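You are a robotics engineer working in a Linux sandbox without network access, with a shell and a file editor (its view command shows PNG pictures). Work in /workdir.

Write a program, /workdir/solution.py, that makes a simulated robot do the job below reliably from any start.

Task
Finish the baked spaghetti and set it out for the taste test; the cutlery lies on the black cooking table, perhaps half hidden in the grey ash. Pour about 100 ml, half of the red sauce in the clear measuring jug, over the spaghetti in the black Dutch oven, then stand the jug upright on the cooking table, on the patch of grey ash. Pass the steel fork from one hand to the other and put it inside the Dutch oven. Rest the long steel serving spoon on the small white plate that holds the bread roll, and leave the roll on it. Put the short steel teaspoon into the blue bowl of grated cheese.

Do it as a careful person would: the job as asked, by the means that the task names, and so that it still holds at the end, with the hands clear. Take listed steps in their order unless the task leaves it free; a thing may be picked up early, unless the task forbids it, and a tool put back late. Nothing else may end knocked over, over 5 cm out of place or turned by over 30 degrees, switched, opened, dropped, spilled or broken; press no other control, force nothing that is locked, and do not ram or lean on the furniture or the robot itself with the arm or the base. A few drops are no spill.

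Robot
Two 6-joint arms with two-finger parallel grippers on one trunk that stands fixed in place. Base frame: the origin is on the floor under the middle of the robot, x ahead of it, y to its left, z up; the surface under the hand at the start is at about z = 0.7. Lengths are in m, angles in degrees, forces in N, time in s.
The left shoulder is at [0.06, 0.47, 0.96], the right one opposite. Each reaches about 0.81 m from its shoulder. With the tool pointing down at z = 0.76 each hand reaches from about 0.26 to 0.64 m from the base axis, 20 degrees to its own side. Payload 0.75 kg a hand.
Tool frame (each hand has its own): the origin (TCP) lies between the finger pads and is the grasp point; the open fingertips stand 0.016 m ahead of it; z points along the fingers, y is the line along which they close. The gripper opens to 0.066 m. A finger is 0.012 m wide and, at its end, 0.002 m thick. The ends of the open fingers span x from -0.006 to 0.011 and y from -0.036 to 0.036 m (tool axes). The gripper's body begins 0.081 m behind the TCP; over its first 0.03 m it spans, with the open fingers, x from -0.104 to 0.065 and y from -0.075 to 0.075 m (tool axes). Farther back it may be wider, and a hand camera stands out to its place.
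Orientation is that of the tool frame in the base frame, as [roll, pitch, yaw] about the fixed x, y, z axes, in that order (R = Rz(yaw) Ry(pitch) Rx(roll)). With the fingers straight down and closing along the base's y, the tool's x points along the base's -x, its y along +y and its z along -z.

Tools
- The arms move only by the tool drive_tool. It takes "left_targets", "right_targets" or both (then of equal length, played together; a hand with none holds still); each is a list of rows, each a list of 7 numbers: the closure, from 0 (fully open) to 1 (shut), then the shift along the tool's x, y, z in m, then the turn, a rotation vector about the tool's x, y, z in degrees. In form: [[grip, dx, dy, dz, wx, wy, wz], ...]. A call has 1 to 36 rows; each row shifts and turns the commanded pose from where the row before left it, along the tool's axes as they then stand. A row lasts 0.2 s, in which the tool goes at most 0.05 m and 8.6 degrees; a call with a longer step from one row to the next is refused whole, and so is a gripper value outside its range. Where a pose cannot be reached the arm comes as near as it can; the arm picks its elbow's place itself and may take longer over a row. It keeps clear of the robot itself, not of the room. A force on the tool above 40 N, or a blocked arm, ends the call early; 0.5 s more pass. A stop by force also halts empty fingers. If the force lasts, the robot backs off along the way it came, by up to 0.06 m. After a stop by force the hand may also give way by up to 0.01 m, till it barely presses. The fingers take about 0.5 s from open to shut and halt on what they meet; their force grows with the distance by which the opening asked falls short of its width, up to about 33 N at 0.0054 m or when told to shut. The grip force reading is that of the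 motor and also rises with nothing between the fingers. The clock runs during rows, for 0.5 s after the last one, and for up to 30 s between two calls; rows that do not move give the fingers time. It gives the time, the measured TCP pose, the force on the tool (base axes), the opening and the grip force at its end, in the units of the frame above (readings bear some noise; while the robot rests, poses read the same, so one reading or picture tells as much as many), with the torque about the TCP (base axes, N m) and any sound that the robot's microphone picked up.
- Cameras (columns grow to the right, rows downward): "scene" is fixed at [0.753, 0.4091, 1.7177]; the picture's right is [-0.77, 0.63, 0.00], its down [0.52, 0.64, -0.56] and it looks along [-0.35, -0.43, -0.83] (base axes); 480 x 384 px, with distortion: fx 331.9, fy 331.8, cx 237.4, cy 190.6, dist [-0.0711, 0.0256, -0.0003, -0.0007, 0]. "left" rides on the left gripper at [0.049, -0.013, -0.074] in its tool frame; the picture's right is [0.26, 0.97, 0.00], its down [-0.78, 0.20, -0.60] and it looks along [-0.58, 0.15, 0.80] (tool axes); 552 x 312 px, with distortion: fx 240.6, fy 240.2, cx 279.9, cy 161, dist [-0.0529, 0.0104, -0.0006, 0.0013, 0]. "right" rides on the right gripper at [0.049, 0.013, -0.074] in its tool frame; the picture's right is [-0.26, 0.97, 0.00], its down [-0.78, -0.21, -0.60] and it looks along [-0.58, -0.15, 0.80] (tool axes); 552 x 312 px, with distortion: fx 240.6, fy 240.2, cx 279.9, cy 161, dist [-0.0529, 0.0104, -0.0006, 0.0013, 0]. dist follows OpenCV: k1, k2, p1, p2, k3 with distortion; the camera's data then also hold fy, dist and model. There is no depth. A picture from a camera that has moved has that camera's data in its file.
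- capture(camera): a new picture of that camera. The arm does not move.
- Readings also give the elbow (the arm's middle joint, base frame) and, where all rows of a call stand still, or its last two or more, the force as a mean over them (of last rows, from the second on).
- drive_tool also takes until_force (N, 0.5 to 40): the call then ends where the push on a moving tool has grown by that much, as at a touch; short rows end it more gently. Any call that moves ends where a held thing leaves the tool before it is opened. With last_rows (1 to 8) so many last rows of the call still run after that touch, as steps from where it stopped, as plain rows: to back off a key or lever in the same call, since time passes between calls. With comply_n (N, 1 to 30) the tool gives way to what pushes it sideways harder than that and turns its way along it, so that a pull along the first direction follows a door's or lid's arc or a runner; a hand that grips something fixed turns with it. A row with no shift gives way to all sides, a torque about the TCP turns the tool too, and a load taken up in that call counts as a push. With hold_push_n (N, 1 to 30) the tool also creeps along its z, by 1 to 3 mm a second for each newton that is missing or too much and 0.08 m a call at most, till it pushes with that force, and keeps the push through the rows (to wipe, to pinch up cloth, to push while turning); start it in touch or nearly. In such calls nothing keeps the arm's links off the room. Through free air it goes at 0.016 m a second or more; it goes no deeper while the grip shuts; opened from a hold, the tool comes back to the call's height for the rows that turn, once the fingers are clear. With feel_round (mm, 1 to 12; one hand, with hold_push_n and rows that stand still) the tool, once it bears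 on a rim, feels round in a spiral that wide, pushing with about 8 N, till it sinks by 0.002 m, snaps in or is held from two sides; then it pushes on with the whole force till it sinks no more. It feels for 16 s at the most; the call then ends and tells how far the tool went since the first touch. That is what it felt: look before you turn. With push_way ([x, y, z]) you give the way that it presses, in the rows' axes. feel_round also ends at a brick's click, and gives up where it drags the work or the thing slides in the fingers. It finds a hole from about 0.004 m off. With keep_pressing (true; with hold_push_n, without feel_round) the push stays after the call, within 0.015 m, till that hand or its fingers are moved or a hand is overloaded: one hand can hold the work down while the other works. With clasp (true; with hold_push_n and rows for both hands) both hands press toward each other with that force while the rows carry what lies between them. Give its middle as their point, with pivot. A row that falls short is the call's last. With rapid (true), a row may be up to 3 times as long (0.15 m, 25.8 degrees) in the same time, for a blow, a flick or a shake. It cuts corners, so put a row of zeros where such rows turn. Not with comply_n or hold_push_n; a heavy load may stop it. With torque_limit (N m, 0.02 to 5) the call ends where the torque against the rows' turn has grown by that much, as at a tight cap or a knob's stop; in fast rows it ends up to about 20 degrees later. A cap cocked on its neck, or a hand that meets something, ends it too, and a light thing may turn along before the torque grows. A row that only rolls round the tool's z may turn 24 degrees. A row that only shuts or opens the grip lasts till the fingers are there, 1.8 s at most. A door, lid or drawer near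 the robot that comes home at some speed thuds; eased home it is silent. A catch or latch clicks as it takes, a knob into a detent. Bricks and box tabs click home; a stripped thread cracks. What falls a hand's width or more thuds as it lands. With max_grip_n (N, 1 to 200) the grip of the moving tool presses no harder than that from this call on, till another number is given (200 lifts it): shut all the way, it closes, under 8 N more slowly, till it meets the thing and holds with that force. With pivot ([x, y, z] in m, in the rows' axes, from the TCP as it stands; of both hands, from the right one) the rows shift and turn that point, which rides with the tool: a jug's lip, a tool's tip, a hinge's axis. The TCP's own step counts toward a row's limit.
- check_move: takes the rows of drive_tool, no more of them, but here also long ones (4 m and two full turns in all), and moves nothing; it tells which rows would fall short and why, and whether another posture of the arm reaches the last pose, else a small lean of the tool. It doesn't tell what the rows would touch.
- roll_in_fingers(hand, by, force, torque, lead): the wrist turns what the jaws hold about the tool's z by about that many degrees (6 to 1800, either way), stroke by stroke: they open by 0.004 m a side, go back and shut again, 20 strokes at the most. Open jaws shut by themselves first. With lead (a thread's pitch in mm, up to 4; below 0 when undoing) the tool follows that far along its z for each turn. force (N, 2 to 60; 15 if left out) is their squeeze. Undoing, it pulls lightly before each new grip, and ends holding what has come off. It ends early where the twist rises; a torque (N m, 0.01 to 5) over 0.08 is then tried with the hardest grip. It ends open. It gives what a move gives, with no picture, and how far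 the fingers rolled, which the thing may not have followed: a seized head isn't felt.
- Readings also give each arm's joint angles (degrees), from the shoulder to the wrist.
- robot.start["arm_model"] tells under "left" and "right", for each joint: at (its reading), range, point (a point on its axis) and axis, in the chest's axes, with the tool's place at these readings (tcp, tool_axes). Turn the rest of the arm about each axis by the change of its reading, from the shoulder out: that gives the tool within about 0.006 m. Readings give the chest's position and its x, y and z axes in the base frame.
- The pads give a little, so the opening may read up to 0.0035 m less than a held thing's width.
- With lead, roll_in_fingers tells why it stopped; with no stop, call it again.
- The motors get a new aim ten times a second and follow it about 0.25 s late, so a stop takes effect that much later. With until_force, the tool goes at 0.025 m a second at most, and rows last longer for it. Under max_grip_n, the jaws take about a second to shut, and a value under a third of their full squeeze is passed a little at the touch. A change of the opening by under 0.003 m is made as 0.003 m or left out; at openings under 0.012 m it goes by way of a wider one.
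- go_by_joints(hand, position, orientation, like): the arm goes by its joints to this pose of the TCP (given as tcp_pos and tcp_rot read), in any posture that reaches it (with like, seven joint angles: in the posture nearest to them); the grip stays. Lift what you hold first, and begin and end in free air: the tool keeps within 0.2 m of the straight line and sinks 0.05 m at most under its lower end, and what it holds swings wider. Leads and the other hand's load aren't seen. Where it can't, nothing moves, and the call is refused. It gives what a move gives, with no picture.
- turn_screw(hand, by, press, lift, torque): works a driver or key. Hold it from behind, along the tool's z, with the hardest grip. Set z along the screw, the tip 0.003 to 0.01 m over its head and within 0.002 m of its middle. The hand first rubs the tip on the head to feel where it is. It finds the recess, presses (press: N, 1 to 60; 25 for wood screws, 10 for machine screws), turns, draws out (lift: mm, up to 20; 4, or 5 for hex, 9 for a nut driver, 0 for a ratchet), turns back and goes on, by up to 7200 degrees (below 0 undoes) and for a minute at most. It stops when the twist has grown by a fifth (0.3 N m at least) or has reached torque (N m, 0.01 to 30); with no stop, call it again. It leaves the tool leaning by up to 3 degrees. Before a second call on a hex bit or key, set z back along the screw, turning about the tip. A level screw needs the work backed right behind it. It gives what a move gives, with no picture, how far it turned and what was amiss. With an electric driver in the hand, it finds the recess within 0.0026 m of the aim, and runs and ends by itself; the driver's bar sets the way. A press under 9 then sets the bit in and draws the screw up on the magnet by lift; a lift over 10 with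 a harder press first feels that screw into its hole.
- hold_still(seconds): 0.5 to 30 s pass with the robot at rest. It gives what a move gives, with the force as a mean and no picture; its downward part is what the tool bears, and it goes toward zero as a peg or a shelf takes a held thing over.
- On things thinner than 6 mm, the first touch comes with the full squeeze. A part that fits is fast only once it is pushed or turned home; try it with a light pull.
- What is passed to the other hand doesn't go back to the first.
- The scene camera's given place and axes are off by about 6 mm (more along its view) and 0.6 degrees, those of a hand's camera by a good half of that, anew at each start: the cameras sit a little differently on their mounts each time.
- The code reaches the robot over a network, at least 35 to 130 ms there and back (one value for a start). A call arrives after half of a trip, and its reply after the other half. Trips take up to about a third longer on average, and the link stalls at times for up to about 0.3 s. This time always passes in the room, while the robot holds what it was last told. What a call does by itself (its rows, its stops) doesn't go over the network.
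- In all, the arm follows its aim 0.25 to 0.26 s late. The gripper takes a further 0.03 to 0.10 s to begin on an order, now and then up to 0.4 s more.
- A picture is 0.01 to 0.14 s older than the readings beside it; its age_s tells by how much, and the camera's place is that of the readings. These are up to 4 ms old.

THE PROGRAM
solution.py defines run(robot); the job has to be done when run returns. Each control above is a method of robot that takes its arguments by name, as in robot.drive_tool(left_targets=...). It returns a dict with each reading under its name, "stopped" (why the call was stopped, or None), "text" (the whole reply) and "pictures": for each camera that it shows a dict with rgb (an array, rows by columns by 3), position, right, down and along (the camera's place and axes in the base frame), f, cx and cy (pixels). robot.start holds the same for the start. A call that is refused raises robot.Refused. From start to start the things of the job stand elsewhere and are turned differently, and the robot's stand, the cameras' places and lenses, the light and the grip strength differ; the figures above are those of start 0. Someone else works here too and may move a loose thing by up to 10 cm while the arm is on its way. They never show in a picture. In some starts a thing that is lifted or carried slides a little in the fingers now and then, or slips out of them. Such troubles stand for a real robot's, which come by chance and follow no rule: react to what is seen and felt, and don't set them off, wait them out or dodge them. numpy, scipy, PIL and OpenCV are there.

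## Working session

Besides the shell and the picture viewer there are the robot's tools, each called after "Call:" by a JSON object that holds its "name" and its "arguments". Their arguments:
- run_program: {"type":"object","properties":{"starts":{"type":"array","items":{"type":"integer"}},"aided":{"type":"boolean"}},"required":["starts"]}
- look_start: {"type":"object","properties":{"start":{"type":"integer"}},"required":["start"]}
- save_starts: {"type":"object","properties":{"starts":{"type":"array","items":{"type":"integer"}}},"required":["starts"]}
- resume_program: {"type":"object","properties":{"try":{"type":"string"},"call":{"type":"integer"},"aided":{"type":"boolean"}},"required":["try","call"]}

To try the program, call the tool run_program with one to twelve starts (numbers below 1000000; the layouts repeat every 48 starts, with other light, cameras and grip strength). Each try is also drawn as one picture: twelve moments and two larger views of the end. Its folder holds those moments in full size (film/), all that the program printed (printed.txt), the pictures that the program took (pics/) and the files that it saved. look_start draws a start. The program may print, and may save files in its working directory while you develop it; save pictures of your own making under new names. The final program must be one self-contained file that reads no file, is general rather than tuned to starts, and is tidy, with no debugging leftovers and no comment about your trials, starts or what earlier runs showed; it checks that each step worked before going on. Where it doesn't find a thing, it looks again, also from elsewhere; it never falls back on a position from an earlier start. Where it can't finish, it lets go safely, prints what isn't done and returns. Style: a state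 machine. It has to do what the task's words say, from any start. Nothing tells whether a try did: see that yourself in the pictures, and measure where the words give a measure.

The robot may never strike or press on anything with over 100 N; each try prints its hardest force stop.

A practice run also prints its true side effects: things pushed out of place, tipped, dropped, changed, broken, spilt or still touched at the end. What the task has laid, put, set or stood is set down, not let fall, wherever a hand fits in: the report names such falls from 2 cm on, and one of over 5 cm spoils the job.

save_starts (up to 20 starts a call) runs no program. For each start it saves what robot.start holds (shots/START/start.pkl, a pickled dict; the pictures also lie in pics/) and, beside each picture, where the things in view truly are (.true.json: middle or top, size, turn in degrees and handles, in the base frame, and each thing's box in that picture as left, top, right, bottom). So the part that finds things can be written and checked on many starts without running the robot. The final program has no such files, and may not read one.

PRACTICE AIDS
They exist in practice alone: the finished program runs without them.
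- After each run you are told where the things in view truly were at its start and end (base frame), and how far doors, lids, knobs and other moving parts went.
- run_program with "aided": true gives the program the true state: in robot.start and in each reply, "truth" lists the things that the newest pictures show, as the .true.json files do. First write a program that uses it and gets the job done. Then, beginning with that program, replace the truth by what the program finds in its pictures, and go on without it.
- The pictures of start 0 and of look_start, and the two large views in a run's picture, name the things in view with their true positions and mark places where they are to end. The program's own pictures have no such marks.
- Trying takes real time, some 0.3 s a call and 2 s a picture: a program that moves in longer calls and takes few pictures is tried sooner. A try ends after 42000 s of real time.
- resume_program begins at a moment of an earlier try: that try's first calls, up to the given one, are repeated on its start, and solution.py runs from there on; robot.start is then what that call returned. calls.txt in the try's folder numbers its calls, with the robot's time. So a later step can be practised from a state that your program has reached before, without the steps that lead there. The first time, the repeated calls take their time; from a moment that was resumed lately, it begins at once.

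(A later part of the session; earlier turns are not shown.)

```bash
cd /workdir && ls -la . src dev && wc -l src/*.py
```

```text
.:
total 100
drwxr-xr-x 10 agent agent  4096 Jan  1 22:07 .
drwxr-xr-x 22 root  root   4096 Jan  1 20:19 ..
drwxr-xr-x  2 agent agent  4096 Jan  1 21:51 __pycache__
drwxr-xr-x  2 agent agent  4096 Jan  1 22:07 dev
drwxr-xr-x  2 agent agent  4096 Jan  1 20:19 pics
drwxr-xr-x 27 agent agent  4096 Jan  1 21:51 runs
drwxr-xr-x 50 agent agent  4096 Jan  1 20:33 shots
-rw-r--r--  1 agent agent 56906 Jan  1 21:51 solution.py
drwxr-xr-x  2 agent agent  4096 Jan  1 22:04 src
drwxr-xr-x  2 agent agent  4096 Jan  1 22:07 src_old1
drwxr-xr-x  3 agent agent  4096 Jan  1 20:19 start0

dev:
total 339436
drwxr-xr-x  2 agent agent     4096 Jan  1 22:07 .
drwxr-xr-x 10 agent agent     4096 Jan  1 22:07 ..
-rw-r--r--  1 agent agent 92375704 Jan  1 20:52 ba_005_start32.pkl
-rw-r--r--  1 agent agent 86335892 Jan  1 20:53 ba_005_start44.pkl
-rwxr-xr-x  1 agent agent      129 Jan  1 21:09 build.sh
-rw-r--r--  1 agent agent  8875338 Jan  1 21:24 c_0.pkl
-rw-r--r--  1 agent agent  8875566 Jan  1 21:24 c_12.pkl
-rw-r--r--  1 agent agent  8875572 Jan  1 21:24 c_13.pkl
-rw-r--r--  1 agent agent  8875323 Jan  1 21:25 c_15.pkl
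-rw-r--r--  1 agent agent  8875115 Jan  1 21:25 c_17.pkl
-rw-r--r--  1 agent agent  8875580 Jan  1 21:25 c_18.pkl
-rw-r--r--  1 agent agent  8875341 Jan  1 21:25 c_19.pkl
-rw-r--r--  1 agent agent  8875349 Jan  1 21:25 c_23.pkl
-rw-r--r--  1 agent agent  8875352 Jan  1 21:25 c_28.pkl
-rw-r--r--  1 agent agent  8875356 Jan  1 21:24 c_3.pkl
-rw-r--r--  1 agent agent  8875566 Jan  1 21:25 c_31.pkl
-rw-r--r--  1 agent agent  8875571 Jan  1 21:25 c_33.pkl
-rw-r--r--  1 agent agent  8875355 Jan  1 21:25 c_39.pkl
-rw-r--r--  1 agent agent  8875566 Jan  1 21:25 c_45.pkl
-rw-r--r--  1 agent agent  8875349 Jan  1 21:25 c_47.pkl
-rw-r--r--  1 agent agent  8875352 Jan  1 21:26 c_8.pkl
-rw-r--r--  1 agent agent      415 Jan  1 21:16 cache.py
-rw-r--r--  1 agent agent     1867 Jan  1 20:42 cam.py
-rw-r--r--  1 agent agent    10620 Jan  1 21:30 cut.pkl
-rw-r--r--  1 agent agent     1375 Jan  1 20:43 exp1.py
-rw-r--r--  1 agent agent     1745 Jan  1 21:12 exp2.py
-rw-r--r--  1 agent agent     2508 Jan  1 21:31 exp3.py
-rw-r--r--  1 agent agent     2665 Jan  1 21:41 exp4.py
-rw-r--r--  1 agent agent     2828 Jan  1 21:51 exp5.py
-rw-r--r--  1 agent agent     5075 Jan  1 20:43 exp_core.py
-rw-r--r--  1 agent agent  3584989 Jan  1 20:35 h.png
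-rw-r--r--  1 agent agent      820 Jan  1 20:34 layouts.py
-rw-r--r--  1 agent agent     2497 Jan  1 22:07 lib.py
-rw-r--r--  1 agent agent  4301449 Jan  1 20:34 m0.png
-rw-r--r--  1 agent agent  4197481 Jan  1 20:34 m1.png
-rw-r--r--  1 agent agent  4239510 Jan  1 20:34 m2.png
-rw-r--r--  1 agent agent  4374967 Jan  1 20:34 m3.png
-rw-r--r--  1 agent agent      873 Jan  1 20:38 mont.py
-rw-r--r--  1 agent agent     4757 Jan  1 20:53 o44.txt
-rw-r--r--  1 agent agent     1316 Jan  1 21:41 quick.py
-rw-r--r--  1 agent agent      520 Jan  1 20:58 rec.py
-rw-r--r--  1 agent agent    13203 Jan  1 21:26 round.pkl
-rw-r--r--  1 agent agent      733 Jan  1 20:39 t1.py
-rw-r--r--  1 agent agent     1811 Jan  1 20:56 t10.py
-rw-r--r--  1 agent agent     1233 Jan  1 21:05 t11.py
-rw-r--r--  1 agent agent      420 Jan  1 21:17 t12.py
-rw-r--r--  1 agent agent     1233 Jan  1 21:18 t13.py
-rw-r--r--  1 agent agent      879 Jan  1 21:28 t14.py
-rw-r--r--  1 agent agent     1438 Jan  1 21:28 t16.py
-rw-r--r--  1 agent agent     1447 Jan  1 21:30 t17.py
-rw-r--r--  1 agent agent     3390 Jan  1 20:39 t2.py
-rw-r--r--  1 agent agent      639 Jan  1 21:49 t20.py
-rw-r--r--  1 agent agent      652 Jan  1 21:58 t21.py
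-rw-r--r--  1 agent agent     1613 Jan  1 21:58 t22.py
-rw-r--r--  1 agent agent     1029 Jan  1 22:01 t23.py
-rw-r--r--  1 agent agent     1015 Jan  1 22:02 t24.py
-rw-r--r--  1 agent agent     1484 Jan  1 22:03 t25.py
-rw-r--r--  1 agent agent      720 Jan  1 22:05 t26.py
-rw-r--r--  1 agent agent      502 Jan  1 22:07 t27.py
-rw-r--r--  1 agent agent      747 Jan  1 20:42 t3.py
-rw-r--r--  1 agent agent      672 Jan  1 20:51 t4.py
-rw-r--r--  1 agent agent     2069 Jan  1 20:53 t5.py
-rw-r--r--  1 agent agent      874 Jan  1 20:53 t6.py
-rw-r--r--  1 agent agent      481 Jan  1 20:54 t7.py
-rw-r--r--  1 agent agent     2042 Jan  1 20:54 t8.py
-rw-r--r--  1 agent agent     1211 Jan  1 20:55 t9.py
-rw-r--r--  1 agent agent  2493392 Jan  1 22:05 v.png
-rw-r--r--  1 agent agent  1898951 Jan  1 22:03 v1.png
-rw-r--r--  1 agent agent  1534714 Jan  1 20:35 z.png

src:
total 88
drwxr-xr-x  2 agent agent  4096 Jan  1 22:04 .
drwxr-xr-x 10 agent agent  4096 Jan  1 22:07 ..
-rw-r--r--  1 agent agent  3123 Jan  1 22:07 a_geometry.py
-rw-r--r--  1 agent agent 15515 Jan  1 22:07 b_views.py
-rw-r--r--  1 agent agent 12231 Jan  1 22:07 c_arm.py
-rw-r--r--  1 agent agent  9133 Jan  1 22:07 d_things.py
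-rw-r--r--  1 agent agent  9643 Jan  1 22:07 e_room.py
-rw-r--r--  1 agent agent  6232 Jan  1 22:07 f_finding.py
-rw-r--r--  1 agent agent  1848 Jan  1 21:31 g_watch.py
-rw-r--r--  1 agent agent  5050 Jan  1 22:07 h_sauce.py
-rw-r--r--  1 agent agent   168 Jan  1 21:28 head.py
  105 src/a_geometry.py
  294 src/b_views.py
  253 src/c_arm.py
  176 src/d_things.py
  170 src/e_room.py
  133 src/f_finding.py
   47 src/g_watch.py
   94 src/h_sauce.py
    9 src/head.py
 1281 total
```

```bash
cd /workdir && cat src/head.py src/a_geometry.py src/b_views.py
```

```text
import copy

import cv2
import numpy as np
from scipy import linalg, ndimage, optimize
from scipy.spatial import cKDTree
from scipy.spatial.transform import Rotation


# ------------------------------------------------------------------ geometry

UP = np.array([0.0, 0.0, 1.0])
TABLE_Z, TABLE_DEPTH = 0.70, 0.39


def unit(v):
    v = np.asarray(v, float)
    return v / np.maximum(np.linalg.norm(v, axis=-1, keepdims=True), 1e-12)


def wrap(degrees):
    return (np.asarray(degrees) + 180.0) % 360.0 - 180.0


def heading(degrees):
    """Level unit vectors with the given bearings."""
    a = np.radians(degrees)
    return np.stack([np.cos(a), np.sin(a), np.zeros_like(a)], -1)


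def bearing(v):
    v = np.asarray(v)
    return np.degrees(np.arctan2(v[..., 1], v[..., 0]))


def shift(x, y=None, z=None):
    """Translations as 4 x 4 poses, from vectors or from their three parts."""
    p = np.asarray(x, float) if y is None else np.stack(np.broadcast_arrays(x, y, z), -1)
    T = np.tile(np.eye(4), p.shape[:-1] + (1, 1))
    T[..., :3, 3] = p
    return T


def turn(axis, degrees):
    """Rotations about the x, y or z axis as 4 x 4 poses."""
    a = np.radians(np.asarray(degrees, float))
    i, j = {"x": (1, 2), "y": (2, 0), "z": (0, 1)}[axis]
    T = np.tile(np.eye(4), a.shape + (1, 1))
    T[..., i, i] = T[..., j, j] = np.cos(a)
    T[..., j, i] = np.sin(a)
    T[..., i, j] = -np.sin(a)
    return T


def make_pose(R, p):
    T = shift(p)
    T[..., :3, :3] = R
    return T


def inverse(T):
    R = np.swapaxes(T[..., :3, :3], -1, -2)
    return make_pose(R, -(R @ T[..., :3, 3:])[..., 0])


def carry(T, points):
    """Points (n x 3) taken through one pose or many."""
    return np.asarray(points) @ np.swapaxes(T[..., :3, :3], -1, -2) + T[..., None, :3, 3]


def nudged(T, change):
    """Poses shifted by change[:3] and turned about their origins by change[3:] (radians), in base axes."""
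    change = np.asarray(change)
    R = Rotation.from_rotvec(change[..., 3:].reshape(-1, 3)).as_matrix().reshape(change.shape[:-1] + (3, 3))
    return make_pose(R @ T[..., :3, :3], T[..., :3, 3] + change[..., :3])


def difference(A, B):
    """The change for which nudged(A, change) is B."""
    R = B[..., :3, :3] @ np.swapaxes(A[..., :3, :3], -1, -2)
    spin = Rotation.from_matrix(R.reshape(-1, 3, 3)).as_rotvec().reshape(R.shape[:-1])
    return np.concatenate([B[..., :3, 3] - A[..., :3, 3], spin], -1)


def apart(A, B):
    """Distance (m) and angle (degrees) between poses."""
    change = difference(A, B)
    return np.linalg.norm(change[..., :3], axis=-1), np.degrees(np.linalg.norm(change[..., 3:], axis=-1))


def line(A, B):
    """Closely spaced poses along the straight way from A to B."""
    distance, angle = apart(A, B)
    count = int(max(distance / 0.008, angle / 2.5)) + 2
    return nudged(A, np.linspace(0, 1, count)[:, None] * difference(A, B))


def through(*poses):
    return np.concatenate([line(A, B) for A, B in zip(poses, poses[1:])])


def raised(T, height):
    return shift(0, 0, height) @ T


def withdrawn(T, distance):
    return T @ shift(0, 0, -distance)


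def combinations(*values):
    """All combinations of the values, as one flat array for each argument."""
    return [v.ravel() for v in np.meshgrid(*values, indexing="ij")]


# ------------------------------------------------------------------ pictures

# Ranges of log(red / green), log(green / blue), their difference and the brightness.
COLOURS = {
    "sauce": [(0.38, 3.0), (-0.2, 1.5), (0.18, 3.0), (0.15, 1.0)],
    "bread": [(0.16, 0.7), (0.14, 0.9), (-0.4, 0.16), (0.25, 1.0)],
    "blue": [(-1.0, -0.10), (-0.35, 0.25), (-1.0, -0.12), (0.05, 1.0)],
    "cheese": [(-0.1, 0.25), (0.08, 0.5), (-0.4, 0.0), (0.15, 0.55)],
    "pale": [(-0.12, 0.25), (-0.15, 0.3), (-0.25, 0.15), (0.30, 1.0)],
    "slate": [(-0.4, -0.02), (-0.35, 0.15), (-0.25, 0.15), (0.05, 0.45)],
    "black": [(-0.5, 0.7), (-0.5, 0.5), (-0.3, 0.5), (-1.0, 0.19)],
}


class View:
    """A picture with its camera. `tool` is the read pose of the hand that carries the camera."""

    def __init__(self, picture, arm=None):
        self.rgb = np.asarray(picture["rgb"])
        self.height, self.width = self.rgb.shape[:2]
        self.K = np.array([[picture["f"], 0, picture["cx"]],
                           [0, picture.get("fy", picture["f"]), picture["cy"]], [0, 0, 1.0]])
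        self.dist = np.array(picture.get("dist", np.zeros(5)), float)
        u, _, vt = np.linalg.svd(np.array([picture["right"], picture["down"], picture["along"]]).T)
        camera = make_pose(u @ vt, picture["position"])
        self.arm = arm
        self.tool = arm.read.copy() if arm else camera
        self.open_view = arm.open_view(arm.opening) if arm else np.ones(self.rgb.shape[:2], np.float32)
        self.uncluttered = self.open_view
        self.mount = inverse(self.tool) @ camera
        self.basis = arm.error_basis(self.tool) if arm else None
        self.place(self.basis @ arm.error_weights if arm else np.zeros(6))
        self.located = False
        self.colours, self.fields = {}, {}

    def place(self, error):
        """Takes the camera's carrier to be off its reading by `error`."""
        self.error = error
        self.true_tool = nudged(self.tool, error)
        self.pose = self.true_tool @ self.mount
        self.eye = self.pose[:3, 3]

    def local(self, points):
        return (np.asarray(points) - self.eye) @ self.pose[:3, :3]

    def project(self, points):
        return self.to_pixels(self.local(points))

    def to_pixels(self, p):
        depth = np.maximum(p[..., 2], 1e-4)
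        x, y = np.clip(p[..., 0] / depth, -3, 3), np.clip(p[..., 1] / depth, -3, 3)
        k1, k2, p1, p2, _ = self.dist
        r2 = x * x + y * y
        radial = 1 + k1 * r2 + k2 * r2 * r2
        u = x * radial + 2 * p1 * x * y + p2 * (r2 + 2 * x * x)
        v = y * radial + p1 * (r2 + 2 * y * y) + 2 * p2 * x * y
        return np.stack([self.K[0, 0] * u + self.K[0, 2], self.K[1, 1] * v + self.K[1, 2]], -1)

    def slopes(self, pixels):
        pixels = np.asarray(pixels, float).reshape(-1, 1, 2)
        return cv2.undistortPoints(pixels, self.K, self.dist).reshape(-1, 2)

    def rays(self, pixels):
        s = self.slopes(pixels)
        return unit(np.c_[s, np.ones(len(s))] @ self.pose[:3, :3].T)

    def on_level(self, pixels, z):
        rays = self.rays(pixels)
        return self.eye + rays * ((z - self.eye[2]) / np.minimum(rays[:, 2], -1e-3))[:, None]

    def sample(self, image, points):
        """Values of an image of this view at the given points in space; 0 outside the picture."""
        return pick(image, self.project(points))

    def colour(self, name):
        """How well each pixel fits a colour, from -1 to 1; 0 where the view is hidden."""
        if name not in self.colours:
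            rgb = cv2.GaussianBlur(self.rgb.astype(np.float32), (0, 0), 0.7) + 6
            warm, yellow = np.log(rgb[..., 0] / rgb[..., 1]), np.log(rgb[..., 1] / rgb[..., 2])
            values = np.stack([warm, yellow, warm - yellow, rgb.max(-1) / 400], -1)
            low, high = np.array(COLOURS[name], np.float32).T
            inside = np.minimum(values - low, high - values).min(-1)
            self.colours[name] = np.clip(inside / 0.04, -1, 1)
        return self.colours[name] * self.uncluttered

    def edges(self, blur):
        if blur not in self.fields:
            self.fields[blur] = edge_field(self.rgb, self.uncluttered, blur)
        return self.fields[blur]

    def without(self, clouds, table=None):
        """This view less the known things (clouds of points) and all that is not within the table's border."""
        mask = np.ones(self.rgb.shape[:2], np.uint8)
        for cloud in clouds:
            cloud = cloud[self.local(cloud)[:, 2] > 0.03]
            if len(cloud):
                cv2.fillConvexPoly(mask, cv2.convexHull(self.project(cloud).astype(np.int32)), 0)
        if table is not None:
            pixels = np.stack(np.meshgrid(np.arange(0, self.width, 2), np.arange(0, self.height, 2)), -1)
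            spots = carry(inverse(table), self.on_level(pixels + 0.5, TABLE_Z)).reshape(pixels.shape[:2] + (3,))
            inside = (spots[..., 0] > 0.006) & (spots[..., 0] < TABLE_DEPTH - 0.008) & (spots[..., 1] < -0.006)
            mask &= cv2.resize(inside.astype(np.uint8), (self.width, self.height), interpolation=cv2.INTER_NEAREST)
        other = copy.copy(self)
        other.uncluttered = self.open_view * cv2.erode(mask, np.ones((5, 5)))
        other.fields = {}
        return other


def edge_field(rgb, usable, blur):
    """The direction of the edge at each pixel as (cos 2a, sin 2a), shortened where the edge is faint."""
    image = np.sqrt(rgb.astype(np.float32) + 8)
    dx, dy = (cv2.Scharr(image, -1, *order, scale=1 / 32) for order in ((1, 0), (0, 1)))
    mean = np.full((1, 3), 1 / 3, np.float32)
    xx, yy, xy = (cv2.transform(a * b, mean) for a, b in ((dx, dx), (dy, dy), (dx, dy)))
    strength = (xx + yy + 0.006) ** 0.75
    field = np.dstack([(yy - xx) / strength * usable, -2 * xy / strength * usable])
    return cv2.GaussianBlur(field, (0, 0), blur)


def doubled(directions):
    """Plane directions as (cos 2a, sin 2a)."""
    x, y = directions[..., 0], directions[..., 1]
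    return np.stack([x * x - y * y, 2 * x * y], -1) / (x * x + y * y + 1e-12)[..., None]


def pick(image, pixels):
    """Interpolated values of an image at pixels (... x 2); 0 outside the picture."""
    shape = pixels.shape[:-1]
    count = int(np.prod(shape))
    flat = np.zeros((-(-max(count, 1) // 1024) * 1024, 2), np.float32)
    flat[:count] = pixels.reshape(-1, 2)
    values = cv2.remap(image, flat.reshape(-1, 1024, 2), None, cv2.INTER_LINEAR)
    return values.reshape((-1,) + image.shape[2:])[:count].reshape(shape + image.shape[2:])


def level_grid(low, high, step, z):
    """Points of a level grid; rows run along x and columns along y."""
    x, y = np.meshgrid(np.arange(low[0], high[0], step), np.arange(low[1], high[1], step), indexing="ij")
    return np.stack([x, y, np.full_like(x, z)], -1)


class TableMap:
    """Landmarks on the table top, by which the true poses of the hands are found.

    The joint readings are some degrees off. Each picture is matched to the landmarks, and a
    bundle adjustment then fits the landmarks, the pictures' poses and each arm's error model.
    """

    LOW, HIGH = (0.17, -0.25), (0.72, 0.50)
    LEVEL, LEVEL_SPREAD, ASH_DEPTH = TABLE_Z + 0.003, 0.004, 0.0062
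    SPREAD = np.r_[[0.0015] * 3, [np.radians(0.4)] * 3]
    FOUNDING_VIEWS, LATER_VIEWS = 8, 6

    def __init__(self, arms):
        self.arms = arms
        self.sift = cv2.SIFT_create(contrastThreshold=0.012)
        self.views = []
        self.points = np.zeros((0, 3))
        self.looks = np.zeros((0, 128), np.float32)
        self.heights = np.zeros(0)
        self.sightings = []

    def features(self, view):
        """Places, looks and likely heights of the marks that a picture shows on the table."""
        step = 0.001
        grid = level_grid(self.LOW, self.HIGH, step, self.LEVEL)
        pixels = view.project(grid)
        grain = max(view.eye[2] - self.LEVEL, 0.05) / view.K[0, 0]
        grey = cv2.GaussianBlur(cv2.cvtColor(view.rgb, cv2.COLOR_RGB2GRAY), (0, 0), 0.4 * step / grain)
        usable = (pick(view.open_view, pixels) > 0.99) & (unit(view.eye - grid)[..., 2] > 0.35)
        keys, looks = self.sift.detectAndCompute(pick(grey, pixels), cv2.erode(usable.astype(np.uint8), np.ones((7, 7))))
        if looks is None:
            return np.zeros((0, 3)), np.zeros((0, 128), np.float32), np.zeros(0)
        cells = np.array([key.pt[::-1] for key in keys])
        rounded, first = np.unique(np.round(cells).astype(int), axis=0, return_index=True)
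        points = np.c_[self.LOW + cells[first] * step, np.full(len(first), self.LEVEL)]
        ash, seen = (cv2.blur(layer.astype(np.float32), (45, 45))[tuple(rounded.T)]
                     for layer in (usable & (pick(view.colour("pale"), pixels) > 0), usable))
        return points, looks[first], TABLE_Z + self.ASH_DEPTH * (ash / seen) ** 3

    def match(self, points, looks, within):
        """Pairs (feature, landmark) that look alike, lie near each other and agree on one plane."""
        if len(points) < 12 or len(self.points) < 12:
            return np.zeros((2, 0), int)
        gaps = (looks ** 2).sum(1)[:, None] + (self.looks ** 2).sum(1) - 2 * looks @ self.looks.T
        near = np.hypot(*(np.subtract.outer(points[:, k], self.points[:, k]) for k in (0, 1))) < within
        gaps = np.where(near, gaps, np.inf)
        best = gaps.argmin(1)
        least = gaps.min(1)
        elsewhere = np.hypot(*(np.subtract.outer(self.points[best, k], self.points[:, k]) for k in (0, 1))) > 0.004
        ours = np.flatnonzero((least < 0.68 * np.where(elsewhere, gaps, np.inf).min(1)) & (least < 300 ** 2))
        if len(ours) < 12:
            return np.zeros((2, 0), int)
        _, agree = cv2.findHomography(points[ours, :2], self.points[best[ours], :2], cv2.RANSAC, 0.003, maxIters=5000)
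        ours = ours[agree[:, 0] > 0] if agree is not None else ours[:0]
        return np.array([ours, best[ours]])

    def add(self, view):
        """Finds the true pose of a view, if it shows enough of the landmarks. The first views found the map."""
        points, looks, heights = self.features(view)
        ours, theirs = self.match(points, looks, 0.09)
        if self.views and len(ours) < 16:
            return
        if len(self.views) == self.FOUNDING_VIEWS + self.LATER_VIEWS:
            del self.views[self.FOUNDING_VIEWS], self.sightings[self.FOUNDING_VIEWS]
        new = np.setdiff1d(np.arange(len(points) if len(self.views) < self.FOUNDING_VIEWS else 0), ours)
        if len(self.points):
            crowd = cKDTree(self.points).query_ball_point(points[new], 0.01, return_length=True)
            new = new[crowd < 14]
        marks = np.r_[theirs, len(self.points) + np.arange(len(new))].astype(int)
        pixels = view.project(points[np.r_[ours, new].astype(int)])
        self.sightings.append((marks, view.slopes(pixels) if len(pixels) else pixels))
        self.points = np.vstack([self.points, points[new]])
        self.looks = np.vstack([self.looks, looks[new]])
        self.heights = np.r_[self.heights, heights[new]]
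        self.views.append(view)
        view.located = True
        self.adjust()

    def adjust(self, rounds=6):
        views, count = self.views, len(self.views)
        seen_in = np.concatenate([np.full(len(marks), k) for k, (marks, _) in enumerate(self.sightings)])
        marks = np.concatenate([marks for marks, _ in self.sightings])
        slopes = np.vstack([slopes for _, slopes in self.sightings])
        shared = np.bincount(marks)[marks] > 1
        used, mark = np.unique(marks[shared], return_inverse=True)
        which, slope = seen_in[shared], slopes[shared]
        focal = np.array([view.K[0, 0] for view in views])[which]
        prior = self.prior()
        for k in range(rounds if len(used) else 0):
            R = np.array([view.pose[:3, :3] for view in views])[which]
            eye = np.array([view.eye for view in views])[which]
            pivot = np.array([view.true_tool[:3, 3] for view in views])[which]
            X = self.points[used][mark]
            p = ((X - eye)[:, None] @ R)[:, 0]
            seen = p[:, :2] / p[:, 2:]
            miss = (slope - seen) * focal[:, None]
            scale = max(0.6, 20.0 / 4 ** k)
            weight = 1 / (1 + (miss ** 2).sum(1) / scale ** 2) / 0.6 ** 2
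            by_point = (np.swapaxes(R[:, :, :2], 1, 2) - seen[:, :, None] * R[:, None, :, 2]) * (focal / p[:, 2])[:, None, None]
            by_view = np.concatenate([-by_point, np.cross(by_point, (X - pivot)[:, None])], 2)
            point_t = np.swapaxes(by_point, 1, 2) * weight[:, None, None]
            view_t = np.swapaxes(by_view, 1, 2) * weight[:, None, None]

            PP, gp = np.zeros((len(used), 3, 3)), np.zeros((len(used), 3))
            VV, gv = np.zeros((count, 6, 6)), np.zeros((count, 6))
            VP = np.zeros((len(used), count, 6, 3))
            np.add.at(PP, mark, point_t @ by_point)
            np.add.at(gp, mark, (point_t @ miss[:, :, None])[..., 0])
            np.add.at(VV, which, view_t @ by_view)
            np.add.at(gv, which, (view_t @ miss[:, :, None])[..., 0])
            np.add.at(VP, (mark, which), view_t @ by_point)
            rise = self.heights[used] - self.points[used, 2]
            flat = self.LEVEL_SPREAD ** 2 / (self.LEVEL_SPREAD ** 2 + rise ** 2) ** 2
            plane = np.c_[self.points[used, :2], np.ones(len(used))]
            PP[:, 2, 2] += flat
            gp[:, 2] += flat * (plane @ np.linalg.solve(plane.T * flat @ plane, plane.T * flat @ rise))
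            PP = np.linalg.inv(PP + np.eye(3))
            VP = VP.reshape(len(used), 6 * count, 3)
            reduced = VP @ PP
            errors = np.concatenate([view.error for view in views])
            H = linalg.block_diag(*VV) + prior - np.tensordot(reduced, VP, ((0, 2), (0, 2)))
            g = gv.ravel() - prior @ errors - np.tensordot(reduced, gp, ((0, 2), (0, 1)))
            change = np.linalg.solve(H, g)
            self.points[used] += (PP @ (gp - change @ VP)[:, :, None])[..., 0]
            for view, step in zip(views, change.reshape(count, 6)):
                view.place(difference(view.tool, nudged(view.true_tool, step)))

        for view, (own, slopes) in zip(views, self.sightings):
            alone = ~np.isin(own, used)
            rays = np.c_[slopes[alone], np.ones(alone.sum())] @ view.pose[:3, :3].T
            self.points[own[alone]] = view.eye + rays * ((self.LEVEL - view.eye[2]) / rays[:, 2:])
        for arm in self.arms:
            own = [view for view in views if view.arm is arm]
            if own:
                weights = [1 / self.SPREAD] * (len(own) - 1) + [2.5 / self.SPREAD]
                basis = np.vstack([view.basis * weight[:, None] for view, weight in zip(own, weights)])
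                errors = np.concatenate([view.error * weight for view, weight in zip(own, weights)])
                arm.error_weights = np.linalg.solve(basis.T @ basis + np.eye(basis.shape[1]), basis.T @ errors)

    def prior(self):
        """Inverse covariance of all views' pose errors; views of one arm share its error model."""
        size = 6 * len(self.views)
        spread = np.zeros((size, size))
        for i, a in enumerate(self.views):
            for j, b in enumerate(self.views):
                block = spread[6 * i:6 * i + 6, 6 * j:6 * j + 6]
                if a.arm is b.arm:
                    block += a.basis @ b.basis.T
                if i == j:
                    block += np.diag(self.SPREAD ** 2)
        return np.linalg.inv(spread)
```

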